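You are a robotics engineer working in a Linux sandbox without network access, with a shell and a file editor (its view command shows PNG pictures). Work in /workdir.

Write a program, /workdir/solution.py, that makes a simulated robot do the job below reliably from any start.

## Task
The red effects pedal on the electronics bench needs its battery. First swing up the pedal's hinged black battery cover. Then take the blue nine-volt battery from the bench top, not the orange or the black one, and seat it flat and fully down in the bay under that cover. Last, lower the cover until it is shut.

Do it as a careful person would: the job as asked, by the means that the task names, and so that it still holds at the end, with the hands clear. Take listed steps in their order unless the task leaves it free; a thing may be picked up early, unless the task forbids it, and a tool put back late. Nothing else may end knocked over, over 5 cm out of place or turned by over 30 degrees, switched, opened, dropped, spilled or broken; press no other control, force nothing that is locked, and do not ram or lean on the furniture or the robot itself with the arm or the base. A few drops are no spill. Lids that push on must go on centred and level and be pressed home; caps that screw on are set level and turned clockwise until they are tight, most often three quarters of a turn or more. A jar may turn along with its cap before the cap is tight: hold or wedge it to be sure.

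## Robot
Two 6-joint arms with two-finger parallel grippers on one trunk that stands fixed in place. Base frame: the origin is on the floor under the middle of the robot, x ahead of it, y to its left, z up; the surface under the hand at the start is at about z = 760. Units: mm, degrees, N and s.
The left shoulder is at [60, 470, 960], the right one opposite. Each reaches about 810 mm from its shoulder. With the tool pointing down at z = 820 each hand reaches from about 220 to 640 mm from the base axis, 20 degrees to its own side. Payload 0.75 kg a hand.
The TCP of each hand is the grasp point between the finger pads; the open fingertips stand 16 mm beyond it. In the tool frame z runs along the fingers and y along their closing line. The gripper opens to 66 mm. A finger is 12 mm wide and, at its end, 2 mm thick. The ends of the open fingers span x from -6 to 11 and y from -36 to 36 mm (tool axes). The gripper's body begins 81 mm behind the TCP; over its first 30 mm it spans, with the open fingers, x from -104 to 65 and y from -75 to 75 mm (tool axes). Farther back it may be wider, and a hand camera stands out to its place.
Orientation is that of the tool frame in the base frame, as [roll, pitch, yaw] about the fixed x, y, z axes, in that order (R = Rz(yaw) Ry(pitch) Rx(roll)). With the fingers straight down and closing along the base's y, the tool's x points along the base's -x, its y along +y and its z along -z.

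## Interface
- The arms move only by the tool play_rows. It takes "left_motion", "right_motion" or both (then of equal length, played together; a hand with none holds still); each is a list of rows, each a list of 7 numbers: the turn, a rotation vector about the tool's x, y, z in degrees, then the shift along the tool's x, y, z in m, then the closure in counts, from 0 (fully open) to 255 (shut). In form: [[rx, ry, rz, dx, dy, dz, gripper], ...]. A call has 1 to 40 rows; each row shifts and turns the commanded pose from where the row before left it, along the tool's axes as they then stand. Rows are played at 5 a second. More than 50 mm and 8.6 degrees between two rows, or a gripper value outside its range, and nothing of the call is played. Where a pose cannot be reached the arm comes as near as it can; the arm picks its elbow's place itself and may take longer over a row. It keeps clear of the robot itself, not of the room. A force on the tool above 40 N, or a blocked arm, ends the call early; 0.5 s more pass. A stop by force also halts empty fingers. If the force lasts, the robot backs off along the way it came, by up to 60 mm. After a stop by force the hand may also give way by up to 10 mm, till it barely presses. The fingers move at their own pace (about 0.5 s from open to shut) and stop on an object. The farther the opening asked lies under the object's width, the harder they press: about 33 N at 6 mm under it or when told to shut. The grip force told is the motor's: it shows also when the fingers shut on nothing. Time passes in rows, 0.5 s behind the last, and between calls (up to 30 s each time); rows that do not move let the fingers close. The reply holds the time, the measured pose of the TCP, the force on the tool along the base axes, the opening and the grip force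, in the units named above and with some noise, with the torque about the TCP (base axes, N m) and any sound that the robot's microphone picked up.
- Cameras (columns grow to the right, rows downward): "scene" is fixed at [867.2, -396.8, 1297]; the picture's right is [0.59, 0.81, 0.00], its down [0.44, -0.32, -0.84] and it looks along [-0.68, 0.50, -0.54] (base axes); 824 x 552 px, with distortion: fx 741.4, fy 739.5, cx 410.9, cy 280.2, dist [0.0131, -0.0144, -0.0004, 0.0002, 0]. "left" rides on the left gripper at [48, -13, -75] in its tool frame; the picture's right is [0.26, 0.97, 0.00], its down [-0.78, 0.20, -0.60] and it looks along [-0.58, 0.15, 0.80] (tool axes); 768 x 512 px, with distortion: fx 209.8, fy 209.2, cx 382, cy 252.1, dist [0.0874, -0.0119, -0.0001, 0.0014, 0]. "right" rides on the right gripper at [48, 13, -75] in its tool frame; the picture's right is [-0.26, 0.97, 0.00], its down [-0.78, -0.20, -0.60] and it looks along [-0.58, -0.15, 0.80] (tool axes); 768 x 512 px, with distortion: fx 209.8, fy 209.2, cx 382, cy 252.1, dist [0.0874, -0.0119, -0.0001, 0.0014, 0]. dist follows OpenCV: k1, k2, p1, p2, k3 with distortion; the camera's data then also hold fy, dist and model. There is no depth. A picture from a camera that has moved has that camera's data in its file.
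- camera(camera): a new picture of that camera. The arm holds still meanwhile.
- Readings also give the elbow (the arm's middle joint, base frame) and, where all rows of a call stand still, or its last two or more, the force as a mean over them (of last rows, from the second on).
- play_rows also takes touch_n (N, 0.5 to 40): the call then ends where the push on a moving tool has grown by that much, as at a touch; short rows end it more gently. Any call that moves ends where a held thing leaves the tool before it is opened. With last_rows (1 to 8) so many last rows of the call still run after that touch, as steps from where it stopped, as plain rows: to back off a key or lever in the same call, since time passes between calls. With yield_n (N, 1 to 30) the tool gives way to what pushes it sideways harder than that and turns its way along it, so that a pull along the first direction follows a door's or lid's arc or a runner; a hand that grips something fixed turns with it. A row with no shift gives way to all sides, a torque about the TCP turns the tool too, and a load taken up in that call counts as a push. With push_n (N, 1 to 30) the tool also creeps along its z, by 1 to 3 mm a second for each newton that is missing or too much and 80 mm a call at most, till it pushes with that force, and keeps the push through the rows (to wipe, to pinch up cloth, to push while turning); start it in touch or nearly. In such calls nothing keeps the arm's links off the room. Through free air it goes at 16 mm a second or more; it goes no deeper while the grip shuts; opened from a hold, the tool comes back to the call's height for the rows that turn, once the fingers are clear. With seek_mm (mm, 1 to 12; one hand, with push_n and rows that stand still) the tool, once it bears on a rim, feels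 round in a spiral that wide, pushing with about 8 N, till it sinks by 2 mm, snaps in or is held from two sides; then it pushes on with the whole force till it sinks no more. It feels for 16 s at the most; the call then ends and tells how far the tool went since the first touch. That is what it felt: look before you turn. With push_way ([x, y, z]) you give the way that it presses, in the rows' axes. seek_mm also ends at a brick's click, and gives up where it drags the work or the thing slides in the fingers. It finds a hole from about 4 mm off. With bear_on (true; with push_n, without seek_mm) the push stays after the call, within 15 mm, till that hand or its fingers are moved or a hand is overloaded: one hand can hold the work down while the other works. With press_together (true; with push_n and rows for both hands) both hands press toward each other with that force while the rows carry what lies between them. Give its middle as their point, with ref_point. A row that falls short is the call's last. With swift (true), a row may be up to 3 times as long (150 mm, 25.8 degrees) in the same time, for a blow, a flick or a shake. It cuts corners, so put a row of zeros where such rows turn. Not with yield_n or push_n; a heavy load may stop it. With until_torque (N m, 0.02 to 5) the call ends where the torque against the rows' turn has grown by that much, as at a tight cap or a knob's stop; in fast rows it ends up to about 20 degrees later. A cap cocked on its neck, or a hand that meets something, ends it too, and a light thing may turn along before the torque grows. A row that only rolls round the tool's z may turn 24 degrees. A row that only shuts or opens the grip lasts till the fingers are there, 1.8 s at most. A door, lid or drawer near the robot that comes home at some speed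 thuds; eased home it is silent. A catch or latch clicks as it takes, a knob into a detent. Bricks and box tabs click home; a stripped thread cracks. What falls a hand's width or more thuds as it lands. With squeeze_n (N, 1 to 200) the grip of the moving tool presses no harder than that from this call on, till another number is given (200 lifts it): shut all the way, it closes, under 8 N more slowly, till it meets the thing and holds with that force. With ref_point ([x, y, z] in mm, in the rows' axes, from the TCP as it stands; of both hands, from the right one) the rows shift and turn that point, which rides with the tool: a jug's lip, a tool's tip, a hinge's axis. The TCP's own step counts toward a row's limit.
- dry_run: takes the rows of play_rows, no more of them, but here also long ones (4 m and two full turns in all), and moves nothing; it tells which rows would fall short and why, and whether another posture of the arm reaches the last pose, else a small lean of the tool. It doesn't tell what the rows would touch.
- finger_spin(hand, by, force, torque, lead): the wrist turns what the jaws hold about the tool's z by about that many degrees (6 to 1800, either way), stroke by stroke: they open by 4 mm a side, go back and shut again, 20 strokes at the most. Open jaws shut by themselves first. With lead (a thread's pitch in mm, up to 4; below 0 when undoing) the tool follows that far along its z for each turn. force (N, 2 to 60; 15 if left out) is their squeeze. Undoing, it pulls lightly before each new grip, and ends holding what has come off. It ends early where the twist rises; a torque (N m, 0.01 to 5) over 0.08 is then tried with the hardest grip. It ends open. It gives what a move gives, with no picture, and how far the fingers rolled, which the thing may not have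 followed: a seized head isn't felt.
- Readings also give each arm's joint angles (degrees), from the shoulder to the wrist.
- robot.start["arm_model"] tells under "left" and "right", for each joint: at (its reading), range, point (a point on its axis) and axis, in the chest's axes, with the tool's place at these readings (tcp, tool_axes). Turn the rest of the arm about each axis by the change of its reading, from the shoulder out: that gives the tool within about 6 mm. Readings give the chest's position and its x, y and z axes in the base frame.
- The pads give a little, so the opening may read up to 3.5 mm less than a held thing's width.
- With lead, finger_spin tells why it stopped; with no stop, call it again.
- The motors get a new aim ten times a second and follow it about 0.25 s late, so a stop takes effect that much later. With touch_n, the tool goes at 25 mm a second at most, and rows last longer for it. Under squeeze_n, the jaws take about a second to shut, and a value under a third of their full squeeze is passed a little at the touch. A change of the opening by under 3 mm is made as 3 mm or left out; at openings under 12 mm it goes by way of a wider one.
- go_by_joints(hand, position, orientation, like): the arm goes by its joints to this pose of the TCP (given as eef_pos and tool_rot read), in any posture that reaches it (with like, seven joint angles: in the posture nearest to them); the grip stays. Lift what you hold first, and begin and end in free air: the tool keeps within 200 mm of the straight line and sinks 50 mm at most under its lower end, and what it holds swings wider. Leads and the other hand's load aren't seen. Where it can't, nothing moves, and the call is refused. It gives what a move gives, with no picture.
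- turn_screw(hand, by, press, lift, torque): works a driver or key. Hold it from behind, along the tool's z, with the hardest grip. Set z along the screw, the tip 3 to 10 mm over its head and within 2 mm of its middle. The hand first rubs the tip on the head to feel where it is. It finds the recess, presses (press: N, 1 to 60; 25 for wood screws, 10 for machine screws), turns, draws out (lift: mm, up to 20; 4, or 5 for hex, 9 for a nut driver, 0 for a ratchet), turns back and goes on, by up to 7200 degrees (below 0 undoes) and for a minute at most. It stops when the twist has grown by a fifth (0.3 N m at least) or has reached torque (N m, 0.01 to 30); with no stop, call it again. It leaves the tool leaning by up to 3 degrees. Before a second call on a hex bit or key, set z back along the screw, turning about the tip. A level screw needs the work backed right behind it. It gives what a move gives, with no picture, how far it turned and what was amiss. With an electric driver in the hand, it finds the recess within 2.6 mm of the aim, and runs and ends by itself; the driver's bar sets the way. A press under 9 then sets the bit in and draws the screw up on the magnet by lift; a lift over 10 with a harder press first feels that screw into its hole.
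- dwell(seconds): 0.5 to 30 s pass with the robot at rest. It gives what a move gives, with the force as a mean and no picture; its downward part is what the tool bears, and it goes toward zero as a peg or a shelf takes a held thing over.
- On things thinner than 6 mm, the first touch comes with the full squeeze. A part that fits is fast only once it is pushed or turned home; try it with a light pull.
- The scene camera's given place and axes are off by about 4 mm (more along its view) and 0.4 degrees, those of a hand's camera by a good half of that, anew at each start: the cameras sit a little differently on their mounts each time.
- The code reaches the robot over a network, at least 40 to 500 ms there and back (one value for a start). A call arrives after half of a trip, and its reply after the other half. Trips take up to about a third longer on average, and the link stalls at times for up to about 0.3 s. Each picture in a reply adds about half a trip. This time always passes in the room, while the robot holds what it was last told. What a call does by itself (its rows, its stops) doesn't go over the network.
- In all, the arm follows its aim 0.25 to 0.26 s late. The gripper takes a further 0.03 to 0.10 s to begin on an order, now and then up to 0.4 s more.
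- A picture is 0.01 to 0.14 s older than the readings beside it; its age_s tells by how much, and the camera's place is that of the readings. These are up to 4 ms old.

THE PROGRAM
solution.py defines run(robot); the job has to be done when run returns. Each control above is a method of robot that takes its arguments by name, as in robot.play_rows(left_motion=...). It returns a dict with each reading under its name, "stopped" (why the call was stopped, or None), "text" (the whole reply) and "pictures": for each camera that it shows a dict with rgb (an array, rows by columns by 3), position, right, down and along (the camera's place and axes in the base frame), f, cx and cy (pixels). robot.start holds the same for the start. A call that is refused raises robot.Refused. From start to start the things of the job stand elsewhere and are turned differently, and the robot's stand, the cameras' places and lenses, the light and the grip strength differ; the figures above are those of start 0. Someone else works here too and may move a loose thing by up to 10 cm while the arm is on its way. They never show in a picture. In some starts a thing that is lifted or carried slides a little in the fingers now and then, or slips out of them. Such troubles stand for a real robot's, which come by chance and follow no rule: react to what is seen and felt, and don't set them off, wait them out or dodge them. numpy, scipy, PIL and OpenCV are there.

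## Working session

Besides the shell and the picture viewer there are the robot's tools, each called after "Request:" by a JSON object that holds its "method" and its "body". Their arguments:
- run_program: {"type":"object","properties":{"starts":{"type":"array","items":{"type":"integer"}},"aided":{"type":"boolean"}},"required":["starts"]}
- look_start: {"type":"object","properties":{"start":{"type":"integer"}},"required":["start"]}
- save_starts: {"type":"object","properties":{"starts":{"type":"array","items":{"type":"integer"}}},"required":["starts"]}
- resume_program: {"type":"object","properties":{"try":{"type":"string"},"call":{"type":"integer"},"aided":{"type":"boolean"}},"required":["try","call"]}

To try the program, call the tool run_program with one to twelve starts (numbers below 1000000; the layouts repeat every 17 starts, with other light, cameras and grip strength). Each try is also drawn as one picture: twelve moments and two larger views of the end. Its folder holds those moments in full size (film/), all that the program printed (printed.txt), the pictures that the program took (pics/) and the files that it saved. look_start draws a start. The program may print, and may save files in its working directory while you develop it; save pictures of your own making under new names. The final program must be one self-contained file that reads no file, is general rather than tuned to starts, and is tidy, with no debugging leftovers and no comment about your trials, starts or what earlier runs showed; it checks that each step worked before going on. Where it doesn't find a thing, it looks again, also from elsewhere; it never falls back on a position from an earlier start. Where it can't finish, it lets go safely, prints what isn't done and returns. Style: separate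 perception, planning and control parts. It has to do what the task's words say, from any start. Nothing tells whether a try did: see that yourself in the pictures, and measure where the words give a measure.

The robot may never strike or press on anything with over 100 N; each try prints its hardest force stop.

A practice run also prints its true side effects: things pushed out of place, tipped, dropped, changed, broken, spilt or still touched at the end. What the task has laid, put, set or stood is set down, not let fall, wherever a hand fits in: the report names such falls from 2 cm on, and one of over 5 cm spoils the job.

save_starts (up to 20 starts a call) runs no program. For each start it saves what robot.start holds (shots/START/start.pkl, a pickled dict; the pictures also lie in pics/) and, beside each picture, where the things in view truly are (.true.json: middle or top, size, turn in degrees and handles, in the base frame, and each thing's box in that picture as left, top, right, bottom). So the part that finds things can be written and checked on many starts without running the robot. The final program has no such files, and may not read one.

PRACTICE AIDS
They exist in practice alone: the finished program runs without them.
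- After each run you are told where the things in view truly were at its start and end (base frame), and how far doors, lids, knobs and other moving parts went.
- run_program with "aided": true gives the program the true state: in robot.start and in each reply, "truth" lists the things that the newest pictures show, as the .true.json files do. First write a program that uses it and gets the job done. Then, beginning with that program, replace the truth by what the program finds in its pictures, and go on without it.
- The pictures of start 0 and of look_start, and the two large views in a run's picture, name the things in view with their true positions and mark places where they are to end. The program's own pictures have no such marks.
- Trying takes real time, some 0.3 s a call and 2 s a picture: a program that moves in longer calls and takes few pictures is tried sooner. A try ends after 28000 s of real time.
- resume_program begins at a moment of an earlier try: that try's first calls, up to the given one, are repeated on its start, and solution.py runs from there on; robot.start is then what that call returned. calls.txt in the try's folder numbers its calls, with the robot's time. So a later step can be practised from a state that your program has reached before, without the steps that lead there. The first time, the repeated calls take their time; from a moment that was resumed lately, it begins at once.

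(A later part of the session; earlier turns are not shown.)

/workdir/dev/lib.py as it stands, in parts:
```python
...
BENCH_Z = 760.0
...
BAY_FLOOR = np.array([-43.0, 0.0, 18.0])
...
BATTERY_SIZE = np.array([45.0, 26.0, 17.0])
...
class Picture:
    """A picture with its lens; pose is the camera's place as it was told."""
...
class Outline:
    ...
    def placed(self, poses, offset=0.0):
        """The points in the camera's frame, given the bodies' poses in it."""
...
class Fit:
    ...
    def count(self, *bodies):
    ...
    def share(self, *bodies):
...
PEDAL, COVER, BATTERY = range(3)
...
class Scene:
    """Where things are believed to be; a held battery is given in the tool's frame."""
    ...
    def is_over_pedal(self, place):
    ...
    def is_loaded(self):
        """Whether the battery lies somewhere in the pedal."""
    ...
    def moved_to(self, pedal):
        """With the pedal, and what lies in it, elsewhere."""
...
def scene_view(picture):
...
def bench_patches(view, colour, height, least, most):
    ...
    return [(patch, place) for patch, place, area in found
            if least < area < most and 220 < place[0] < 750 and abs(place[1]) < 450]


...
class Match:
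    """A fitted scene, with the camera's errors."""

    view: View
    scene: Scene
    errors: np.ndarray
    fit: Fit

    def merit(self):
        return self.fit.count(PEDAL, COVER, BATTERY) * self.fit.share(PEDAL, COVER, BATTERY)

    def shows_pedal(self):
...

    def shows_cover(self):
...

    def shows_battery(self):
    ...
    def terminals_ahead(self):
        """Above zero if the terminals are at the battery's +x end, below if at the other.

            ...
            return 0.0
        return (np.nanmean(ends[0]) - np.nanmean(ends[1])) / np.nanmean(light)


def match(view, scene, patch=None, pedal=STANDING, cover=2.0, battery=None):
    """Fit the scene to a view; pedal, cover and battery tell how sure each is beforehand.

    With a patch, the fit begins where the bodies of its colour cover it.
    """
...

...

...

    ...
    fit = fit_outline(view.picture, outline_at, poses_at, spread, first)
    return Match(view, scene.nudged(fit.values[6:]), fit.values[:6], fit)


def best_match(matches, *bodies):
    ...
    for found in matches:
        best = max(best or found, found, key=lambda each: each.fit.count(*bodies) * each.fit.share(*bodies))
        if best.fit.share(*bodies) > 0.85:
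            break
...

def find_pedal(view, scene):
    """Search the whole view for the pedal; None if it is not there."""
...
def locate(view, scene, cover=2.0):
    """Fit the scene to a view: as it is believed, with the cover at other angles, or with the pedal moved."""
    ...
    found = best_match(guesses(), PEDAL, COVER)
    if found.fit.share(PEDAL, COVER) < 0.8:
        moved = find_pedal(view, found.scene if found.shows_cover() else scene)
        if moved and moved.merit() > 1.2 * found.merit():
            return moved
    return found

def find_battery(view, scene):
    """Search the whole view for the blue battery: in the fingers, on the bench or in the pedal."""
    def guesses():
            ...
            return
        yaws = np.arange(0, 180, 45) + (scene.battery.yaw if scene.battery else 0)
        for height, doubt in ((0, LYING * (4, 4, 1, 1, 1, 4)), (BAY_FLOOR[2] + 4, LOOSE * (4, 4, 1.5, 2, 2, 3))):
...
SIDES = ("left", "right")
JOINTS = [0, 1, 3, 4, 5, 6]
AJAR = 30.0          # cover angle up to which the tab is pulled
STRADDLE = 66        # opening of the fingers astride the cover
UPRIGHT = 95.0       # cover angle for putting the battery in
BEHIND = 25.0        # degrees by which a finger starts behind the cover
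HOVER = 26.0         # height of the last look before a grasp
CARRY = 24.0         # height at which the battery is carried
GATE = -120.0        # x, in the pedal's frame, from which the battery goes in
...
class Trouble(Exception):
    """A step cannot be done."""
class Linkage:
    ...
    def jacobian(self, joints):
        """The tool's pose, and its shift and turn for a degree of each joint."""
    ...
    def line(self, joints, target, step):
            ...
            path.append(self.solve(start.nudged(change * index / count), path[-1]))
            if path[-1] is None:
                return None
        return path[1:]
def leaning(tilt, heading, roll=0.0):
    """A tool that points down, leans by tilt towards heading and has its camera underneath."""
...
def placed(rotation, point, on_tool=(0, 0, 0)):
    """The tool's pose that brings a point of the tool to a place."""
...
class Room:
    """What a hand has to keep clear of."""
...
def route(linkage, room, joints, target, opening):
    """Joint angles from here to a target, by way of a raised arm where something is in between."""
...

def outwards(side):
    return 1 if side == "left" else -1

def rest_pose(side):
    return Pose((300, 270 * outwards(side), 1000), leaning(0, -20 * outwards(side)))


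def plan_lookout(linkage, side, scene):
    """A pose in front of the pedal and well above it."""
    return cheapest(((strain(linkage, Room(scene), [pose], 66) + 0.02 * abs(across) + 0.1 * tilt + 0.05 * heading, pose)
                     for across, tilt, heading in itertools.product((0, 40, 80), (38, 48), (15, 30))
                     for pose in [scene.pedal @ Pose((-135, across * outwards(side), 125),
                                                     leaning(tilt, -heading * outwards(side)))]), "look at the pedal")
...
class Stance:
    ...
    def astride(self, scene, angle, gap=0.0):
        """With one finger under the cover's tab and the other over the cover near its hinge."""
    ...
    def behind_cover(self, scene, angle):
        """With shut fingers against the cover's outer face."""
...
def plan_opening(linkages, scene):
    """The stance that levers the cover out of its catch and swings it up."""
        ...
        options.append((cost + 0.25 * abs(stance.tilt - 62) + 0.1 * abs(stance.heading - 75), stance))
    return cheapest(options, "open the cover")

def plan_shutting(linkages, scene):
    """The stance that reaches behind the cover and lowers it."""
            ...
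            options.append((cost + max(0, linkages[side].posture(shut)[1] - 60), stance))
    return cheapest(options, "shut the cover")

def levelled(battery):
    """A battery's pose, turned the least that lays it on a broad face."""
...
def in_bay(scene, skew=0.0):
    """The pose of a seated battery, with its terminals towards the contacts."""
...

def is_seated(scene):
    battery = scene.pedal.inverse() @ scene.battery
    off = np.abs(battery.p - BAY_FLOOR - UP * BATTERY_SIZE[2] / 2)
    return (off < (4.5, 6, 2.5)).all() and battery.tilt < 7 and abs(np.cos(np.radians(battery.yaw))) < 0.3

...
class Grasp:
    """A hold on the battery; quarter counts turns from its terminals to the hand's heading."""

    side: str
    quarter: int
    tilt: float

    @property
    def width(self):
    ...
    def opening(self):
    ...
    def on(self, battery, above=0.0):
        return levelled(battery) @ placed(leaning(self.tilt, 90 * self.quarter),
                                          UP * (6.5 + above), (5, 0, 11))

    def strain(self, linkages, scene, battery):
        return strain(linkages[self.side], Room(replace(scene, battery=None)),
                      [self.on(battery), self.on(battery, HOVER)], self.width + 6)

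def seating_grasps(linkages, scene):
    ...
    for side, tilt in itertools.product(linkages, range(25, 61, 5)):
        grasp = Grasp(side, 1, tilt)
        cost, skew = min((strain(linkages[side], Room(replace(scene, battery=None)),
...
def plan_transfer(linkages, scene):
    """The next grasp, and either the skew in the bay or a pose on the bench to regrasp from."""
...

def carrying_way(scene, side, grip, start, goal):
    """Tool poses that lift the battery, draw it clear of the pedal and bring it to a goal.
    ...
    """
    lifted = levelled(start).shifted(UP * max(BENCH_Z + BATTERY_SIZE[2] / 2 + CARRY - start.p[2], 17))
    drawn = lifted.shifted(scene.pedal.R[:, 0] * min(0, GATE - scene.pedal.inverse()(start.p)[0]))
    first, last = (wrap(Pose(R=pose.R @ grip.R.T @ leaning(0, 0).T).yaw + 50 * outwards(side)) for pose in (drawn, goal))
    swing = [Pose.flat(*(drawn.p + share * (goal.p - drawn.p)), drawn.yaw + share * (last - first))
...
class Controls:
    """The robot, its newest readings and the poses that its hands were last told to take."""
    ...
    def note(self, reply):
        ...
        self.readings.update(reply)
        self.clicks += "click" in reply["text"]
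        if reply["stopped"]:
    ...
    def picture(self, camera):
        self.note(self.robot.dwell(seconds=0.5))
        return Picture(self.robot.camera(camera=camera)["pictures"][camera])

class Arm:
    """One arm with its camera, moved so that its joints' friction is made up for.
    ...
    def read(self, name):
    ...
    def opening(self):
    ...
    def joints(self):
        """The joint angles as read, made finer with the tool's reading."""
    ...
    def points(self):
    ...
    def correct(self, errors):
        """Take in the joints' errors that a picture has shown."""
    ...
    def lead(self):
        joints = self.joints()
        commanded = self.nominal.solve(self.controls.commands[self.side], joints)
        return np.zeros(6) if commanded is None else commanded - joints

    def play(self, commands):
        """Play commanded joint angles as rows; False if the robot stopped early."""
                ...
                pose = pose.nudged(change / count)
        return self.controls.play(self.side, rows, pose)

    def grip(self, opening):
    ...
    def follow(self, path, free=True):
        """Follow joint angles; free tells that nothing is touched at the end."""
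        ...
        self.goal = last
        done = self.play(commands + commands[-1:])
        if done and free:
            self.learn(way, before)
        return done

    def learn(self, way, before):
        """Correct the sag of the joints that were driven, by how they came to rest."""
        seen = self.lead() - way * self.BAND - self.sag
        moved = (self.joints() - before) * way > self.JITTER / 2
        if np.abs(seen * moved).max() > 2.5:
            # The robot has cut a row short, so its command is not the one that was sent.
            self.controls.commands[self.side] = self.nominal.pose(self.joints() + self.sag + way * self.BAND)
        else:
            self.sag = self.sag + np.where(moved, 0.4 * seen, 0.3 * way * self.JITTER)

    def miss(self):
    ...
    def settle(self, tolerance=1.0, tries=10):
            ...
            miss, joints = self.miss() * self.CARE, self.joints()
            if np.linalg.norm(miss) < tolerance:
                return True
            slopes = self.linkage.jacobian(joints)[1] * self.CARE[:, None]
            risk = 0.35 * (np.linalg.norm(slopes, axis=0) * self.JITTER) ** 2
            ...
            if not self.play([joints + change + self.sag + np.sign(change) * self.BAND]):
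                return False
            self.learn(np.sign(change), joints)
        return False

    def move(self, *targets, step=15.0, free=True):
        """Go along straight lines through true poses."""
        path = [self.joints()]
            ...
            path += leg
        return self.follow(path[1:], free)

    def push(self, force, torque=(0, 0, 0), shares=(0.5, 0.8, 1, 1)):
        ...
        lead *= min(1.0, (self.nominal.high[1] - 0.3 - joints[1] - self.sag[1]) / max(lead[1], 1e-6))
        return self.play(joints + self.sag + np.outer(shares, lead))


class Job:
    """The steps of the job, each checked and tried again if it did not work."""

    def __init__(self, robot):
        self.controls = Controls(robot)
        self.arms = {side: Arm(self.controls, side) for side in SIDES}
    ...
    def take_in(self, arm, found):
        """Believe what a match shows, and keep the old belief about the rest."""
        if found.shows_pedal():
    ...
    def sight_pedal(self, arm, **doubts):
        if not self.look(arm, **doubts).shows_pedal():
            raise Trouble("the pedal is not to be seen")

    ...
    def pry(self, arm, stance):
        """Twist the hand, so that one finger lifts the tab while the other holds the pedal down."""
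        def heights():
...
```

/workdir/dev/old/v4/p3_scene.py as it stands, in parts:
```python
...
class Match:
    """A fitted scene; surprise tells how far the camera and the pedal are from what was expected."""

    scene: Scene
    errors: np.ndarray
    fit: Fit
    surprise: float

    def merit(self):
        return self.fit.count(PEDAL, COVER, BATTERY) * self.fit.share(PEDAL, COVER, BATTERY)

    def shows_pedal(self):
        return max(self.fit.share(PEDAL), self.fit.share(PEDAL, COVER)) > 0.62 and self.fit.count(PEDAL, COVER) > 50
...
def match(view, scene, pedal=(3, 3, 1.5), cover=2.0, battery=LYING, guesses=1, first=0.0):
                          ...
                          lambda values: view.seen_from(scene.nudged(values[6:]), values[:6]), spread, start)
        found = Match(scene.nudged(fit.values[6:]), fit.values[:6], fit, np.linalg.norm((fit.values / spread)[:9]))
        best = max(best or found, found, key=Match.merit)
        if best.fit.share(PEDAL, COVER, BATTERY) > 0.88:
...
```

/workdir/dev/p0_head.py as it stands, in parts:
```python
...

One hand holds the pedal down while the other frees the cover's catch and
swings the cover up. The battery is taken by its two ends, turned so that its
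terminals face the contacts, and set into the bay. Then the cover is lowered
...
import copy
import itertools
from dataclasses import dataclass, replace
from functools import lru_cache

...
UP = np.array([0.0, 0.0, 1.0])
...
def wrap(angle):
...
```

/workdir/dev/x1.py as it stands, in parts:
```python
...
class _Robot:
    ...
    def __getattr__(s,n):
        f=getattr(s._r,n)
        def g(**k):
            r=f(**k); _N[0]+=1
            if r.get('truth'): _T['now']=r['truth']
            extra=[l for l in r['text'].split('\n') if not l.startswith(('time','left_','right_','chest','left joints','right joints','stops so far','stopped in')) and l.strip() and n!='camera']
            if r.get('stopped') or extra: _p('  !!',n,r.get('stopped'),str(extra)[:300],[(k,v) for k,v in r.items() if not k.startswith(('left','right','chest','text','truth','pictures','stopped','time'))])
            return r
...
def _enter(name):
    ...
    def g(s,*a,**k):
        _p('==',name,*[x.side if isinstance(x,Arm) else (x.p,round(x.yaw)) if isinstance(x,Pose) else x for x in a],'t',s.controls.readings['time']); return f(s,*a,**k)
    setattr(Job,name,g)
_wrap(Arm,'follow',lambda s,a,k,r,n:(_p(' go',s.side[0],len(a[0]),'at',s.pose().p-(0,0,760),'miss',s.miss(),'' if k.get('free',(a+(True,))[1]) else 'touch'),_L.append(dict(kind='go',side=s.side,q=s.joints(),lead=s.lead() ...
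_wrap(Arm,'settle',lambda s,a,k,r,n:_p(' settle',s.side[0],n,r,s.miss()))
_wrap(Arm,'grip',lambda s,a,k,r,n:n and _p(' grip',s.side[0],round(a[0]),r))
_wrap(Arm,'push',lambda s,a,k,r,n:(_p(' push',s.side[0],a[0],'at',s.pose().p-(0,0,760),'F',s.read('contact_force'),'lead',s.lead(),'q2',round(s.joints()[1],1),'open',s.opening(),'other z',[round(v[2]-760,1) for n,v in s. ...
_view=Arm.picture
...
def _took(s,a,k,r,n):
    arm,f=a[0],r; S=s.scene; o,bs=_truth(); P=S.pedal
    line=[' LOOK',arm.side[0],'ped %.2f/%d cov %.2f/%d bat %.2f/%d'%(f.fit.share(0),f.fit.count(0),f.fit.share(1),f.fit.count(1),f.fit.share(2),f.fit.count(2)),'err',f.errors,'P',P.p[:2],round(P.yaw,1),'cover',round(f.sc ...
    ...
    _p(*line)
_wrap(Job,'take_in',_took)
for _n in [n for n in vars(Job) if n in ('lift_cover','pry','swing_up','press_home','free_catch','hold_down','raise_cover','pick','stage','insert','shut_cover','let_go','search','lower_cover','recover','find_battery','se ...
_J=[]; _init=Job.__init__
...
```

```bash
cd /workdir/dev; python3 - <<'E'
s=open('p3_scene.py').read()
s=s.replace('''    """A fitted scene, with the camera's errors."""

    view: View
    scene: Scene
    errors: np.ndarray
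    fit: Fit

    def merit(self):
        return self.fit.count(PEDAL, COVER, BATTERY) * self.fit.share(PEDAL, COVER, BATTERY)
''','''    """A fitted scene; surprise tells how far the camera and the pedal are from what was expected."""

    view: View
    scene: Scene
    errors: np.ndarray
    fit: Fit
    surprise: float

    def merit(self, *bodies):
        return self.fit.count(*bodies) * self.fit.share(*bodies)
''')
s=s.replace("fit.values[:6], fit)\n","fit.values[:6], fit, np.linalg.norm((fit.values / spread)[:9]))\n")
s=s.replace('''key=lambda each: each.fit.count(*bodies) * each.fit.share(*bodies))
        if best.fit.share(*bodies) > 0.85:''','''key=lambda each: each.merit(*bodies))
        if min(best.fit.share(body) for body in bodies) > 0.85:''')
s=s.replace('''    if found.fit.share(PEDAL, COVER) < 0.8:
        moved = find_pedal(view, found.scene if found.shows_cover() else scene)
        if moved and moved.merit() > 1.2 * found.merit():
            return moved
''','''    unlikely = found.surprise > 4.5
    if unlikely or found.fit.share(PEDAL, COVER) < 0.8:
        moved = find_pedal(view, found.scene if found.shows_cover() else scene)
        if moved and moved.merit(PEDAL, COVER) > (0.97 if unlikely else 1.2) * found.merit(PEDAL, COVER):
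            return moved
''')
s=s.replace("220 < place[0] < 750 and abs(place[1]) < 450","220 < place[0] < 720 and abs(place[1]) < 350")
s=s.replace('''        return (np.nanmean(ends[0]) - np.nanmean(ends[1])) / np.nanmean(light)
''','''        return (np.nanmean(ends[0]) - np.nanmean(ends[1])) / np.nanmean(light)

    def battery(self):
        """The battery's pose, turned so that its x points to the terminals."""
        reverse = not self.scene.held and self.terminals_ahead() < -0.3
        return self.scene.battery @ Pose.flat(0, 0, 0, 180 * reverse)
''')
s=s.replace("yaws = np.arange(0, 180, 45) + (scene.battery.yaw if scene.battery else 0)","yaws = np.array([0, 45, -45, 90]) + (scene.battery.yaw if scene.battery else -90)")
open('p3_scene.py','w').write(s)

s=open('p4_kin.py').read()
s=s.replace('''AJAR = 30.0          # cover angle up to which the tab is pulled
''','')
s=s.replace("UPRIGHT = 95.0 ","UPRIGHT = 94.0 ")
s=s.replace('''            if path[-1] is None:
                return None''','''            if path[-1] is None or (path[-1] < self.low).any() or (path[-1] > self.high + 0.5).any():
                return None''')
open('p4_kin.py','w').write(s)

s=open('p5b_plan.py').read()
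s=s.replace('''    """A hold on the battery; quarter counts turns from its terminals to the hand's heading."""

    side: str
    quarter: int
    tilt: float
''','''    """A hold on the battery; quarter counts turns from its terminals to the hand's heading."""

    side: str
    quarter: int
    tilt: float
    height: float = 3.5
''')
s=s.replace('''        return levelled(battery) @ placed(leaning(self.tilt, 90 * self.quarter),
                                          UP * (6.5 + above), (5, 0, 11))''','''        return levelled(battery) @ placed(leaning(self.tilt, 90 * self.quarter), UP * (self.height + above), (5, 0, 11))''')
s=s.replace("grasp = Grasp(side, 1, tilt)","grasp = Grasp(side, 1, tilt, 6.5)")
s=s.replace("[self.on(battery), self.on(battery, HOVER)], self.width + 6)","[self.on(battery), self.on(battery, HOVER)], self.width + 6, 10.0)")
s=s.replace('''def is_seated(scene):
''','''def is_seated(scene):
    if not scene.is_loaded():
        return False
''').replace("(off < (4.5, 6, 2.5))","(off < (5, 6, 3.5))")
s=s.replace('''def outwards(side):''','''def outwards(side):''')
s=s.replace('''def rest_pose(side):
    return Pose((300, 270 * outwards(side), 1000), leaning(0, -20 * outwards(side)))
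''','''def rest_pose(side):
    return Pose((300, 270 * outwards(side), 1000), leaning(0, -20 * outwards(side)))


def search_poses(side):
    """High places from which a hand's camera overlooks the bench."""
    return [Pose((340, across * outwards(side), 990), leaning(0, -heading * outwards(side)))
            for across, heading in ((70, 20), (220, 0))]
''')
s=s.replace('''def carrying_way(''','''def before_pedal(scene, battery):
    """A battery's pose, levelled and drawn back until it is in front of the pedal."""
    return levelled(battery).shifted(scene.pedal.R[:, 0] * min(0, GATE - scene.pedal.inverse()(battery.p)[0]))


def on_bench(battery):
    return Pose.flat(*battery.p[:2], BENCH_Z + BATTERY_SIZE[2] / 2, battery.yaw)


def carrying_way(''')
s=s.replace('''    lifted = levelled(start).shifted(UP * max(BENCH_Z + BATTERY_SIZE[2] / 2 + CARRY - start.p[2], 17))
    drawn = lifted.shifted(scene.pedal.R[:, 0] * min(0, GATE - scene.pedal.inverse()(start.p)[0]))
''','''    lifted = on_bench(start).shifted(UP * (CARRY + (BAY_FLOOR[2] if scene.is_over_pedal(start.p) else 0)))
    drawn = before_pedal(scene, lifted)
''')
open('p5b_plan.py','w').write(s)

s=open('p6_arm.py').read()
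s=s.replace('''self.clicks += "click" in reply["text"]''','''self.clicks += "click" in str(reply.get("heard"))''')
s=s.replace('''    def play(self, commands):''','''    def lead_for(self, force, torque):
        """How far the command has to lead each joint for a force and a torque (N mm)."""
        slopes = self.linkage.jacobian(self.joints())[1]
        return (np.degrees(slopes[:3].T) @ force + slopes[3:].T @ torque) / 1000 / self.STIFFNESS

    def play(self, commands):''')
s=s.replace('''        return self.controls.play(self.side, rows, pose)
''','''        done = self.controls.play(self.side, rows, pose)
        felt = -self.lead_for(self.read("contact_force"), 1000 * np.array(self.read("wrist_torque")))
        if np.abs(self.lead() - felt).max() > 4:
            # The robot has cut a row short, so its command is not the one that was sent.
            self.controls.commands[self.side] = self.nominal.pose(self.joints() + felt)
        return done
''')
s=s.replace('''        done = self.play(commands + commands[-1:])
        if done and free:
            self.learn(way, before)
        return done
''','''        done = self.play(commands + commands[-1:])
        if free:
            if not done or np.linalg.norm(self.miss()[:3]) > 25:
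                raise Trouble(f"the {self.side} arm was stopped on its way")
            self.learn(way, before)
''')
s=s.replace('''        seen = self.lead() - way * self.BAND - self.sag
        moved = (self.joints() - before) * way > self.JITTER / 2
        if np.abs(seen * moved).max() > 2.5:
            # The robot has cut a row short, so its command is not the one that was sent.
            self.controls.commands[self.side] = self.nominal.pose(self.joints() + self.sag + way * self.BAND)
        else:
            self.sag = self.sag + np.where(moved, 0.4 * seen, 0.3 * way * self.JITTER)
''','''        seen = np.clip(self.lead() - way * self.BAND - self.sag, -1.5, 1.5)
        moved = (self.joints() - before) * way > self.JITTER / 2
        self.sag = self.sag + np.where(moved, 0.4 * seen, 0.3 * way * self.JITTER)
''')
s=s.replace('''            if np.linalg.norm(miss) < tolerance:
                return True
''','''            if np.linalg.norm(miss) < tolerance:
                return
''')
s=s.replace('''                return False
            self.learn(np.sign(change), joints)
        return False
''','''                break
            self.learn(np.sign(change), joints)
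        if np.linalg.norm(self.miss() * self.CARE) > tolerance + 3:
            raise Trouble(f"something is in the {self.side} hand's way")
''')
s=s.replace("        return self.follow(path[1:], free)","        self.follow(path[1:], free)")
s=s.replace('''        joints = self.joints()
        slopes = self.linkage.jacobian(joints)[1]
        lead = (np.degrees(slopes[:3].T) @ force + slopes[3:].T @ torque) / 1000 / self.STIFFNESS
        lead +=''','''        joints, lead = self.joints(), self.lead_for(force, torque)
        lead +=''')
s=s.replace("        return self.play(joints + self.sag + np.outer(shares, lead))","""        self.play(joints + self.sag + np.outer(shares, lead))

    def relax(self):
        self.play([self.joints() + self.sag] * 2)

    def withdraw(self, distance):
        \"\"\"Draw the fingers straight back.\"\"\"
        self.move(self.pose() @ Pose((0, 0, -distance)), step=10, free=False)""")
open('p6_arm.py','w').write(s)
E
cat > p7_job.py <<'E'
class Job:
    """The steps of the job, each checked and tried again if it did not work."""

    def __init__(self, robot):
        self.controls = Controls(robot)
        self.arms = {side: Arm(self.controls, side) for side in SIDES}
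        self.arm, self.aligned = self.arms["left"], set()
        self.scene = Scene(Pose())

    def linkages(self):
        return {side: arm.linkage for side, arm in self.arms.items()}

    def other(self, arm):
        return next(other for other in self.arms.values() if other is not arm)

    # Moving in free air

    def travel(self, arm, target):
        room = Room(self.scene, self.other(arm).points())
        arm.follow(route(arm.linkage, room, arm.joints(), target, round(arm.opening())))

    def rest(self, arm):
        if np.linalg.norm(arm.pose().p - rest_pose(arm.side).p) > 50:
            self.travel(arm, rest_pose(arm.side))

    def use(self, side):
        """Go on with one arm: the other makes room, and a first look at the pedal shows this one's errors."""
        self.arm = self.arms[side]
        self.rest(self.other(self.arm))
        if side not in self.aligned:
            self.inspect()
            self.aligned.add(side)
        return self.arm

    # Looking

    def take_in(self, found):
        """Believe what a match shows, and keep the old belief about the rest."""
        if found.shows_pedal():
            self.scene = self.scene.moved_to(found.scene.pedal)
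        if found.shows_cover():
            self.scene = replace(self.scene, cover=found.scene.cover)
        if found.shows_battery():
            self.scene = replace(self.scene, battery=found.battery())

    def look(self, cover=2.0, battery=False):
        """Take in a picture from the hand; battery tells to search it for the battery if need be."""
        arm, picture = self.arm, self.arm.picture()
        found = locate(arm.view(picture), self.scene, cover)
        if found.shows_pedal():
            self.take_in(found)
            arm.correct(found.errors)
        if battery and not (found.shows_pedal() and found.shows_battery() and found.fit.share(BATTERY) > 0.85):
            again = find_battery(arm.view(picture), self.scene)
            if again:
                self.take_in(again)
                arm.correct(again.errors)
                return again
        return found

    def sight_pedal(self, **options):
        """Look, and make sure that the pedal is about where it was."""
        before = self.scene.pedal
        found = self.look(**options)
        if not found.shows_pedal():
            raise Trouble("the pedal is not to be seen")
        if has_moved(before, self.scene.pedal):
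            raise Trouble("the pedal has moved")
        return found

    def sight_battery(self):
        """Look, and make sure that the battery lies about where it did."""
        before = self.scene.battery
        if not self.look(battery=True).shows_battery():
            self.scene = replace(self.scene, battery=None)
            raise Trouble("the battery is not to be seen")
        if has_moved(before, self.scene.battery):
            raise Trouble("the battery has moved")

    def inspect(self):
        """Look at the pedal, its cover and the battery from the front."""
        for _ in range(2):
            self.travel(self.arm, plan_lookout(self.arm.linkage, self.arm.side, self.scene))
            self.arm.grip(66)
            found = self.look(battery=not is_seated(self.scene) or self.scene.cover > 60)
            if found.shows_cover():
                return found
            self.search(find_pedal, "pedal")
        raise Trouble("the pedal is not to be seen")

    def search(self, find, name):
        """Look for a thing with the scene camera, and then with each hand from several places."""
        def views():
            for arm in self.arms.values():
                self.rest(arm)
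            yield scene_view(self.controls.picture("scene"))
            for arm in self.arms.values():
                self.rest(self.other(arm))
                for pose in search_poses(arm.side):
                    self.travel(arm, pose)
                    yield arm.view(arm.picture())

        found = next(filter(None, (find(view, self.scene) for view in views())), None)
        if found is None:
            raise Trouble(f"the {name} is not to be found")
        self.take_in(found)
        self.rest(self.other(self.arm))

    def survey(self):
        """Find the pedal, and the battery if the scene camera sees it."""
        view = scene_view(Picture(self.controls.robot.start["pictures"]["scene"]))
        found = find_pedal(view, self.scene)
        if found:
            self.take_in(found)
        else:
            self.search(find_pedal, "pedal")
        found = find_battery(view, self.scene)
        if found:
            self.take_in(found)

    # Opening the cover

    def pry(self, stance):
        """Twist the hand, so that one finger lifts the tab while the other holds the pedal down."""
        def fingers():
            return arm.pose()(np.array([stance.lifter, stance.presser]))

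        def bear(force, torque, shares):
            lever = arm.pose().R @ stance.presser
            arm.push(-force * UP, np.cross(lever, -force * UP) + torque * self.scene.pedal.R[:, 1], shares)

        arm = self.arm
        arm.move(stance.astride(self.scene, 0), step=4, free=False)
        bear(14, 0, (0.5, 0.8, 1, 1))
        start, lifted, torque = fingers(), 0.0, 2000
        while lifted < 7:
            bear(min(26, 6 + torque / 130), torque, (0.55, 1, 1, 1, 0.45, 0.45))
            lifter, presser = fingers() - start
            if torque > 7000 or presser[2] > 3 or np.linalg.norm(presser) > 12:
                raise Trouble("the cover's catch does not give")
            torque += 1200 * (lifter[2] < lifted + 2)
            lifted = lifter[2]
        arm.relax()
        self.scene = replace(self.scene, cover=9.0)
        self.look(cover=5.0)

    def swing_up(self, stance, angle):
        way = np.linspace(self.scene.cover, angle, 6)[1:]
        self.arm.move(*(stance.astride(self.scene, between) for between in way), step=4, free=False)
        self.scene = replace(self.scene, cover=angle)
        self.look(cover=5.0)
        if self.scene.cover < angle - 12:
            raise Trouble("the cover has slipped off the finger")

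    def open_cover(self):
        stance = plan_opening(self.linkages(), self.scene)
        arm = self.use(stance.side)
        angle = self.scene.cover if self.scene.cover > 4 else 0.0
        self.travel(arm, (stance.astride(self.scene, angle, 3) @ Pose((0, 0, -40))).shifted(10 * UP))
        for back in (16, 0):
            self.sight_pedal()
            arm.move(stance.astride(self.scene, angle, 3) @ Pose((0, 0, -back)), step=5)
            arm.settle(1.5)
        if not angle:
            self.pry(stance)
        for angle in (30, 78, UPRIGHT):
            if self.scene.cover < angle:
                self.swing_up(stance, angle)
        arm.move(stance.astride(self.scene, self.scene.cover, 4), step=4, free=False)
        arm.withdraw(50)
        self.inspect()

    # Putting the battery in

    def pick(self, grasp):
        arm = self.use(grasp.side)
        arm.grip(66)
        self.travel(arm, grasp.on(self.scene.battery, 65))
        self.sight_battery()
        arm.grip(grasp.opening)
        arm.move(grasp.on(self.scene.battery, HOVER))
        arm.settle(1.5)
        self.sight_battery()
        arm.move(grasp.on(self.scene.battery), step=5)
        arm.settle(1.5)
        if abs(arm.grip(0) - grasp.width) > 5:
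            arm.grip(grasp.opening)
            raise Trouble("the battery is not in the fingers")
        grip = arm.pose().inverse() @ self.scene.battery
        grip.p[1] = 0
        self.scene = replace(self.scene, battery=grip, held=True)

    def in_hand(self):
        """The pose of the held battery."""
        if self.arm.opening() < BATTERY_SIZE[2] - 5:
            raise Trouble("the battery has slipped out of the fingers")
        return self.arm.pose() @ self.scene.battery

    def carry(self, goal):
        self.arm.move(*carrying_way(self.scene, self.arm.side, self.scene.battery, self.in_hand(), goal), step=10)

    def bring(self, goal, **options):
        self.in_hand()
        self.arm.move(goal @ self.scene.battery.inverse(), **options)

    def lower(self, goal):
        """Set the held battery down with a light push; False if it stays too high."""
        self.bring(goal.shifted(-2 * UP), step=4, free=False)
        self.arm.push(-3 * UP)
        return self.in_hand().p[2] < goal.p[2] + 5

    def let_go(self, height, gap):
        battery = self.in_hand()
        self.arm.relax()
        self.arm.grip(self.arm.opening() + gap)
        self.scene = replace(self.scene, battery=on_bench(battery).shifted(height * UP), held=False)
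        self.arm.move(self.arm.pose().shifted(30 * UP), step=7, free=False)
        self.arm.grip(66)

    def stage(self, goal):
        """Lay the battery on the bench."""
        self.carry(goal.shifted(CARRY * UP))
        self.look(battery=True)
        self.lower(goal)
        self.let_go(0, 14)

    def insert(self, skew):
        def over_bay(height):
            return in_bay(self.scene, skew).shifted(height * UP)

        self.carry(before_pedal(self.scene, over_bay(20)))
        self.sight_pedal(battery=True)
        for _ in range(3):
            self.bring(over_bay(19), step=8)
            self.arm.settle(1.5)
            self.sight_pedal(battery=True)
            self.bring(over_bay(14), step=4)
            self.arm.settle(1.0)
            if self.lower(over_bay(0)):
                self.let_go(BAY_FLOOR[2], 4)
                if not self.inspect().shows_battery():
                    self.scene = replace(self.scene, battery=None)
                return
        raise Trouble("the battery does not go into the bay")

    def move_battery(self):
        """Put the battery into the bay, or lay it so that it can be put there next."""
        if self.scene.battery is None:
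            self.search(find_battery, "battery")
            if self.scene.is_loaded():
                self.inspect()
                return
        grasp, onward = plan_transfer(self.linkages(), self.scene)
        self.pick(grasp)
        if isinstance(onward, Pose):
            self.stage(onward)
        else:
            self.insert(onward)

    # Shutting the cover

    def shut_cover(self):
        stance = plan_shutting(self.linkages(), self.scene)
        arm = self.use(stance.side)
        start = self.scene.cover + BEHIND
        self.travel(arm, stance.behind_cover(self.scene, start) @ Pose((0, 0, -70)))
        self.sight_pedal()
        arm.grip(0)
        arm.move(stance.behind_cover(self.scene, start), step=8)
        clicks = self.controls.clicks
        arm.move(*(stance.behind_cover(self.scene, angle) for angle in np.linspace(start, 12, 10)), step=5, free=False)
        arm.move(stance.behind_cover(self.scene, 0), step=2, free=False)
        self.scene = replace(self.scene, cover=0.0)
        for force in (6, 11, 17, 24, 32, 41, 50):
            if self.controls.clicks == clicks:
                arm.push(-force * UP, shares=(0.6, 1, 1, 1, 0.3))
        arm.relax()
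        arm.move(arm.pose().shifted(40 * UP))
        self.inspect()

    # Trying again

    def free_hand(self):
        """After a mishap: set down what is held, and draw the hand away."""
        arm = self.arm
        arm.relax()
        if self.scene.held and arm.opening() > BATTERY_SIZE[2] - 5:
            self.stage(on_bench(before_pedal(self.scene, self.in_hand())))
        else:
            if self.scene.held:
                self.scene = replace(self.scene, battery=None, held=False)
            arm.withdraw(45)

    def persist(self, step, is_done, tries):
        """Repeat a step until what is seen shows it done."""
        reason = "it did not work"
        for _ in range(tries):
            if is_done(self.scene):
                return
            try:
                step()
            except Trouble as trouble:
                reason = str(trouble)
                self.free_hand()
                self.inspect()
        if not is_done(self.scene):
            raise Trouble(reason)


def run(robot):
    job = Job(robot)
    steps = [("open the cover", job.open_cover, is_open, 4),
             ("seat the battery", job.move_battery, is_seated, 12),
             ("shut the cover", job.shut_cover, is_shut, 3)]
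    try:
        job.survey()
        while steps:
            job.persist(*steps[0][1:])
            steps.pop(0)
    except (Trouble, robot.Refused) as trouble:
        print(f"Not done: {', '.join(step[0] for step in steps)} ({trouble}).")
    for arm in job.arms.values():
        with suppress(Trouble, robot.Refused):
            job.rest(arm)
E
python3 - <<'E'
import re
s=open('/workdir/dev/p0_head.py').read()
s=s.replace("import itertools\n","import itertools\nfrom contextlib import suppress\n")
s=s.replace('''One hand holds the pedal down while the other frees the cover's catch and
swings the cover up. The battery''','''One hand comes from the side, holds the pedal down with one finger, lifts the
cover's tab out of its catch with the other and swings the cover up. The battery''')
open('/workdir/dev/p0_head.py','w').write(s)
s=open('/workdir/dev/p5b_plan.py').read()
s=s.replace('''def is_seated(scene):''','''def has_moved(before, after):
    """Whether a thing is so far from where it was that a plan for it has to be made anew."""
    return np.linalg.norm(after.p - before.p) > 20 or abs(wrap(after.yaw - before.yaw)) > 15


def is_open(scene):
    return scene.cover > UPRIGHT - 6


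def is_shut(scene):
    return scene.cover < 1.4


def is_seated(scene):''')
open('/workdir/dev/p5b_plan.py','w').write(s)
s=open('/workdir/dev/x1.py').read()
s=s.replace("    arm,f=a[0],r; S=s.scene;","    arm,f=s.arm,r; S=s.scene;")
s=s.replace("_wrap(Job,'take_in',_took)","_wrap(Job,'look',_took)\n_tinit=Trouble.__init__\ndef _ti(s,*a): _p('TROUBLE',*a); _tinit(s,*a)\nTrouble.__init__=_ti")
s=s.replace("('lift_cover',","('open_cover','free_hand','move_battery','lift_cover',")
s=s.replace("else x for x in a]","else getattr(x,'__name__',x) for x in a]")
s=s.replace("        f=getattr(s._r,n)\n","        f=getattr(s._r,n)\n        if n=='Refused': return f\n")
s=s.replace("_p(' settle',s.side[0],n,r,s.miss())","_p(' settle',s.side[0],n,s.miss())")
s=s.replace(",[(k,v) for k,v in r.items() if not k.startswith(('left','right','chest','text','truth','pictures','stopped','time'))])",")")
s=s.replace(""",'other z',[round(v[2]-760,1) for n,v in s.controls.readings.items() if n.endswith('eef_pos') and not n.startswith(s.side)])""",")")
open('/workdir/dev/x1.py','w').write(s)
E
./build.sh x1; python3 -m pyflakes lib.py 2>/dev/null | head
```

```text
1651 lines
```

Request:
{"method": "run_program", "body": {"starts": [2,9,3,16], "aided": true}}

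```text
start 2: the program ran to its end; ended at 578 s after 292 calls; force stops 1, the hardest at 40 N; side effects: none; picture: runs/024_start2/film.png
truly, at the start (base frame, mm): overdrive battery cover middle [521.0, -50.0, 802.0], turned to -0.0 degrees (shut 0.0, open 100.0); nine-volt battery middle [431.0, 139.0, 768.0], turned 1.0 degrees; overdrive battery bay top [527.0, -50.0, 778.0], turned -90.0 degrees; battery tester load button middle [514.0, 160.0, 792.0], slid to -0.0 (shut 0.0, open 3.0); battery tester middle [550.0, 160.0, 779.0], turned -90.0 degrees; pick punch lever middle [555.0, -320.0, 903.0], turned to -0.0 degrees (shut 0.0, open 50.0); second red patch lead plug middle [510.0, 293.0, 766.0], turned -179.0 degrees; nine-volt battery middle [585.0, 60.0, 768.0], turned -82.0 degrees; overdrive footswitch middle [584.0, -50.0, 810.0], slid to -0.0 (shut 0.0, open 3.0); second blue patch lead plug middle [580.0, 283.0, 766.0], turned -179.0 degrees; overdrive drive knob middle [616.0, -28.0, 813.0], turned to 67.5 degrees (shut 0.0, open 270.0); overdrive pedal middle [570.0, -50.0, 782.0], turned -90.0 degrees; celluloid strip middle [570.0, -185.0, 762.0], turned -84.0 degrees; celluloid strip middle [570.0, -185.0, 761.0], turned -90.0 degrees; overdrive level knob middle [616.0, -72.0, 813.0], turned to 135.0 degrees (shut 0.0, open 270.0); vacuum tube middle [706.0, 140.0, 821.0], turned -90.0 degrees
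truly, at the end (base frame, mm): overdrive battery cover middle [523.0, -58.0, 802.0], turned to -0.0 degrees (shut 0.0, open 100.0); nine-volt battery middle [530.0, -56.0, 786.0], turned -86.0 degrees; overdrive battery bay top [529.0, -57.0, 778.0], turned -86.0 degrees; pick punch lever middle [555.0, -320.0, 903.0], turned to -0.0 degrees (shut 0.0, open 50.0); second red patch lead plug middle [510.0, 293.0, 766.0], turned -179.0 degrees; battery tester load button middle [514.0, 160.0, 792.0], slid to -0.0 (shut 0.0, open 3.0); battery tester middle [550.0, 160.0, 779.0], turned -90.0 degrees; metronome pendulum middle [544.0, -502.0, 884.0], turned to 0.0 degrees (shut -30.0, open 30.0); metronome tempo weight middle [541.0, -501.0, 873.0], slid to -0.0 (shut 0.0, open 80.0); second blue patch lead plug middle [580.0, 283.0, 766.0], turned -179.0 degrees; celluloid strip middle [570.0, -185.0, 762.0], turned -84.0 degrees; celluloid strip middle [570.0, -185.0, 761.0], turned -90.0 degrees; red patch lead middle [530.0, 460.0, 764.0]; overdrive footswitch middle [585.0, -54.0, 810.0], slid to -0.0 (shut 0.0, open 3.0); metronome middle [583.0, -509.0, 865.0], turned -100.0 degrees; overdrive level knob middle [619.0, -74.0, 813.0], turned to 135.0 degrees (shut 0.0, open 270.0)
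truly, parts that move: overdrive battery cover turns from 0 (shut) to 100 (open) degrees: -0 at the start, -0 to 95.2 on the way, -0 at the end; battery tester load button slides from 0 (shut) to 3 (open) mm: -0 at the start, -0 to -0 on the way, -0 at the end; pick punch lever turns from 0 (shut) to 50 (open) degrees: -0 at the start, -0 to -0 on the way, -0 at the end; overdrive footswitch slides from 0 (shut) to 3 (open) mm: -0 at the start, -0 to -0 on the way, -0 at the end; overdrive drive knob turns from 0 (shut) to 270 (open) degrees: 67.5 at the start, 67.5 to 67.5 on the way, 67.5 at the end; overdrive level knob turns from 0 (shut) to 270 (open) degrees: 135 at the start, 135 to 135 on the way, 135 at the end; metronome pendulum turns from -30 (shut) to 30 (open) degrees: 0 at the start, 0 to 0 on the way, 0 at the end; metronome tempo weight slides from 0 (shut) to 80 (open) mm: -0 at the start, -0 to -0 on the way, -0 at the end

start 9: the program ran to its end; ended at 237 s after 108 calls; force stops 0; side effects: none; picture: runs/024_start9/film.png
truly, at the start (base frame, mm): overdrive battery cover middle [571.0, 0.0, 802.0], turned to -0.0 degrees (shut 0.0, open 100.0); nine-volt battery middle [493.0, 30.0, 768.0], turned 138.0 degrees; overdrive battery bay top [577.0, 0.0, 778.0], turned -90.0 degrees; pick punch lever middle [605.0, -270.0, 903.0], turned to -0.0 degrees (shut 0.0, open 50.0); celluloid strip middle [620.0, -135.0, 762.0], turned -84.0 degrees; celluloid strip middle [620.0, -135.0, 761.0], turned -90.0 degrees; overdrive footswitch middle [634.0, 0.0, 810.0], slid to -0.0 (shut 0.0, open 3.0); overdrive level knob middle [666.0, -22.0, 813.0], turned to 135.0 degrees (shut 0.0, open 270.0); overdrive pedal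 middle [620.0, 0.0, 782.0], turned -90.0 degrees; battery tester load button middle [564.0, 210.0, 792.0], slid to -0.0 (shut 0.0, open 3.0); overdrive drive knob middle [666.0, 22.0, 813.0], turned to 67.5 degrees (shut 0.0, open 270.0); metronome pendulum middle [594.0, -452.0, 884.0], turned to 0.0 degrees (shut -30.0, open 30.0); metronome tempo weight middle [591.0, -451.0, 873.0], slid to -0.0 (shut 0.0, open 80.0); metronome catch middle [579.0, -411.0, 780.0], turned to -0.0 degrees (shut 0.0, open 48.0); battery tester middle [600.0, 210.0, 779.0], turned -90.0 degrees; nine-volt battery middle [635.0, 110.0, 768.0], turned -82.0 degrees
truly, at the end (base frame, mm): overdrive battery cover middle [572.0, 1.0, 802.0], turned to -0.0 degrees (shut 0.0, open 100.0); nine-volt battery middle [577.0, 0.0, 786.0], turned -93.0 degrees; overdrive battery bay top [577.0, 0.0, 778.0], turned -91.0 degrees; pick punch lever middle [605.0, -270.0, 903.0], turned to -0.0 degrees (shut 0.0, open 50.0); battery tester load button middle [564.0, 210.0, 792.0], slid to -0.0 (shut 0.0, open 3.0); second red patch lead plug middle [560.0, 343.0, 766.0], turned -179.0 degrees; metronome pendulum middle [594.0, -452.0, 884.0], turned to 0.0 degrees (shut -30.0, open 30.0); metronome tempo weight middle [591.0, -451.0, 873.0], slid to -0.0 (shut 0.0, open 80.0); battery tester middle [600.0, 210.0, 779.0], turned -90.0 degrees; metronome catch middle [579.0, -411.0, 780.0], turned to -0.0 degrees (shut 0.0, open 48.0); second blue patch lead plug middle [630.0, 333.0, 766.0], turned -179.0 degrees; celluloid strip middle [620.0, -135.0, 762.0], turned -84.0 degrees; celluloid strip middle [620.0, -135.0, 761.0], turned -90.0 degrees; metronome middle [634.0, -459.0, 865.0],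 turned -100.0 degrees; red patch lead middle [580.0, 510.0, 764.0]; nine-volt battery middle [635.0, 110.0, 768.0], turned -82.0 degrees
truly, parts that move: overdrive battery cover turns from 0 (shut) to 100 (open) degrees: -0 at the start, -0 to 94.5 on the way, -0 at the end; pick punch lever turns from 0 (shut) to 50 (open) degrees: -0 at the start, -0 to -0 on the way, -0 at the end; overdrive footswitch slides from 0 (shut) to 3 (open) mm: -0 at the start, -0 to -0 on the way, -0 at the end; overdrive level knob turns from 0 (shut) to 270 (open) degrees: 135 at the start, 135 to 135 on the way, 135 at the end; battery tester load button slides from 0 (shut) to 3 (open) mm: -0 at the start, -0 to -0 on the way, -0 at the end; overdrive drive knob turns from 0 (shut) to 270 (open) degrees: 67.5 at the start, 67.5 to 67.5 on the way, 67.5 at the end; metronome pendulum turns from -30 (shut) to 30 (open) degrees: 0 at the start, 0 to 0 on the way, 0 at the end; metronome tempo weight slides from 0 (shut) to 80 (open) mm: -0 at the start, -0 to -0 on the way, -0 at the end

start 3: the program ran to its end; ended at 280 s after 128 calls; force stops 1, the hardest at 40 N; side effects: none; picture: runs/024_start3/film.png
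truly, at the start (base frame, mm): overdrive battery cover middle [521.0, 0.0, 802.0], turned to -0.0 degrees (shut 0.0, open 100.0); nine-volt battery middle [440.0, 220.0, 768.0], turned 146.0 degrees; overdrive battery bay top [527.0, 0.0, 778.0], turned -90.0 degrees; pick punch lever middle [555.0, -270.0, 903.0], turned to -0.0 degrees (shut 0.0, open 50.0); overdrive footswitch middle [584.0, 0.0, 810.0], slid to -0.0 (shut 0.0, open 3.0); celluloid strip middle [570.0, -135.0, 762.0], turned -84.0 degrees; celluloid strip middle [570.0, -135.0, 761.0], turned -90.0 degrees; overdrive pedal middle [570.0, 0.0, 782.0], turned -90.0 degrees; overdrive level knob middle [616.0, -22.0, 813.0], turned to 135.0 degrees (shut 0.0, open 270.0); overdrive drive knob middle [616.0, 22.0, 813.0], turned to 67.5 degrees (shut 0.0, open 270.0); battery tester load button middle [514.0, 210.0, 792.0], slid to -0.0 (shut 0.0, open 3.0); nine-volt battery middle [585.0, 110.0, 768.0], turned -82.0 degrees; battery tester middle [550.0, 210.0, 779.0], turned -90.0 degrees; wired jack plug middle [710.0, -145.0, 796.0], turned -90.0 degrees; metronome catch middle [529.0, -411.0, 780.0], turned to -0.0 degrees (shut 0.0, open 48.0); plug soldering jig middle [710.0, -150.0, 780.0], turned -90.0 degrees
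truly, at the end (base frame, mm): overdrive battery cover middle [521.0, -1.0, 802.0], turned to -0.0 degrees (shut 0.0, open 100.0); nine-volt battery middle [528.0, -1.0, 786.0], turned -89.0 degrees; overdrive battery bay top [527.0, -1.0, 778.0], turned -89.0 degrees; pick punch lever middle [555.0, -270.0, 903.0], turned to -0.0 degrees (shut 0.0, open 50.0); battery tester load button middle [514.0, 210.0, 792.0], slid to -0.0 (shut 0.0, open 3.0); second red patch lead plug middle [510.0, 343.0, 766.0], turned -179.0 degrees; metronome pendulum middle [544.0, -452.0, 884.0], turned to 0.0 degrees (shut -30.0, open 30.0); metronome tempo weight middle [541.0, -451.0, 873.0], slid to -0.0 (shut 0.0, open 80.0); battery tester middle [550.0, 210.0, 779.0], turned -90.0 degrees; second blue patch lead plug middle [580.0, 333.0, 766.0], turned -179.0 degrees; celluloid strip middle [570.0, -135.0, 762.0], turned -84.0 degrees; celluloid strip middle [570.0, -135.0, 761.0], turned -90.0 degrees; metronome middle [584.0, -459.0, 865.0], turned -100.0 degrees; red patch lead middle [530.0, 510.0, 764.0]; nine-volt battery middle [585.0, 110.0, 768.0], turned -82.0 degrees; overdrive footswitch middle [584.0, -1.0, 810.0], slid to -0.0 (shut 0.0, open 3.0)
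truly, parts that move: overdrive battery cover turns from 0 (shut) to 100 (open) degrees: -0 at the start, -0 to 95 on the way, -0 at the end; pick punch lever turns from 0 (shut) to 50 (open) degrees: -0 at the start, -0 to -0 on the way, -0 at the end; overdrive footswitch slides from 0 (shut) to 3 (open) mm: -0 at the start, -0 to -0 on the way, -0 at the end; overdrive level knob turns from 0 (shut) to 270 (open) degrees: 135 at the start, 135 to 135 on the way, 135 at the end; overdrive drive knob turns from 0 (shut) to 270 (open) degrees: 67.5 at the start, 67.5 to 67.5 on the way, 67.5 at the end; battery tester load button slides from 0 (shut) to 3 (open) mm: -0 at the start, -0 to -0 on the way, -0 at the end; metronome catch turns from 0 (shut) to 48 (open) degrees: -0 at the start, -0 to -0 on the way, -0 at the end; metronome pendulum turns from -30 (shut) to 30 (open) degrees: 0 at the start, 0 to 0 on the way, 0 at the end

start 16: the program ran to its end; ended at 265 s after 103 calls; force stops 0; side effects: none; picture: runs/024_start16/film.png
truly, at the start (base frame, mm): overdrive battery cover middle [521.0, -50.0, 802.0], turned to -0.0 degrees (shut 0.0, open 100.0); nine-volt battery middle [381.0, 110.0, 768.0], turned -124.0 degrees; overdrive battery bay top [527.0, -50.0, 778.0], turned -90.0 degrees; battery tester load button middle [514.0, 160.0, 792.0], slid to -0.0 (shut 0.0, open 3.0); battery tester middle [550.0, 160.0, 779.0], turned -90.0 degrees; pick punch lever middle [555.0, -320.0, 903.0], turned to -0.0 degrees (shut 0.0, open 50.0); nine-volt battery middle [585.0, 60.0, 768.0], turned -82.0 degrees; overdrive footswitch middle [584.0, -50.0, 810.0], slid to -0.0 (shut 0.0, open 3.0); second red patch lead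 plug middle [510.0, 293.0, 766.0], turned -179.0 degrees; overdrive drive knob middle [616.0, -28.0, 813.0], turned to 67.5 degrees (shut 0.0, open 270.0); overdrive pedal middle [570.0, -50.0, 782.0], turned -90.0 degrees; overdrive level knob middle [616.0, -72.0, 813.0], turned to 135.0 degrees (shut 0.0, open 270.0); second blue patch lead plug middle [580.0, 283.0, 766.0], turned -179.0 degrees; vacuum tube middle [706.0, 90.0, 821.0], turned -90.0 degrees; vacuum tube middle [706.0, 140.0, 821.0], turned -90.0 degrees; celluloid strip middle [570.0, -185.0, 762.0], turned -84.0 degrees
truly, at the end (base frame, mm): overdrive battery cover middle [521.0, -51.0, 802.0], turned to -0.0 degrees (shut 0.0, open 100.0); nine-volt battery middle [529.0, -51.0, 786.0], turned -89.0 degrees; overdrive battery bay top [527.0, -51.0, 778.0], turned -89.0 degrees; pick punch lever middle [555.0, -320.0, 903.0], turned to -0.0 degrees (shut 0.0, open 50.0); second red patch lead plug middle [510.0, 293.0, 766.0], turned -179.0 degrees; battery tester load button middle [514.0, 160.0, 792.0], slid to -0.0 (shut 0.0, open 3.0); metronome pendulum middle [544.0, -502.0, 884.0], turned to 0.0 degrees (shut -30.0, open 30.0); metronome tempo weight middle [541.0, -501.0, 873.0], slid to -0.0 (shut 0.0, open 80.0); battery tester middle [550.0, 160.0, 779.0], turned -90.0 degrees; celluloid strip middle [570.0, -185.0, 762.0], turned -84.0 degrees; celluloid strip middle [570.0, -185.0, 761.0], turned -90.0 degrees; metronome catch middle [529.0, -461.0, 780.0], turned to -0.0 degrees (shut 0.0, open 48.0); second blue patch lead plug middle [580.0, 283.0, 766.0], turned -179.0 degrees; red patch lead middle [530.0, 460.0, 764.0]; overdrive footswitch middle [584.0, -50.0, 810.0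], slid to -0.0 (shut 0.0, open 3.0); metronome middle [583.0, -509.0, 865.0], turned -100.0 degrees
truly, parts that move: overdrive battery cover turns from 0 (shut) to 100 (open) degrees: -0 at the start, -0 to 94.9 on the way, -0 at the end; battery tester load button slides from 0 (shut) to 3 (open) mm: -0 at the start, -0 to -0 on the way, -0 at the end; pick punch lever turns from 0 (shut) to 50 (open) degrees: -0 at the start, -0 to -0 on the way, -0 at the end; overdrive footswitch slides from 0 (shut) to 3 (open) mm: -0 at the start, -0 to -0 on the way, -0 at the end; overdrive drive knob turns from 0 (shut) to 270 (open) degrees: 67.5 at the start, 67.5 to 67.5 on the way, 67.5 at the end; overdrive level knob turns from 0 (shut) to 270 (open) degrees: 135 at the start, 135 to 135 on the way, 135 at the end; metronome pendulum turns from -30 (shut) to 30 (open) degrees: 0 at the start, 0 to 0 on the way, 0 at the end; metronome tempo weight slides from 0 (shut) to 80 (open) mm: -0 at the start, -0 to -0 on the way, -0 at the end
```

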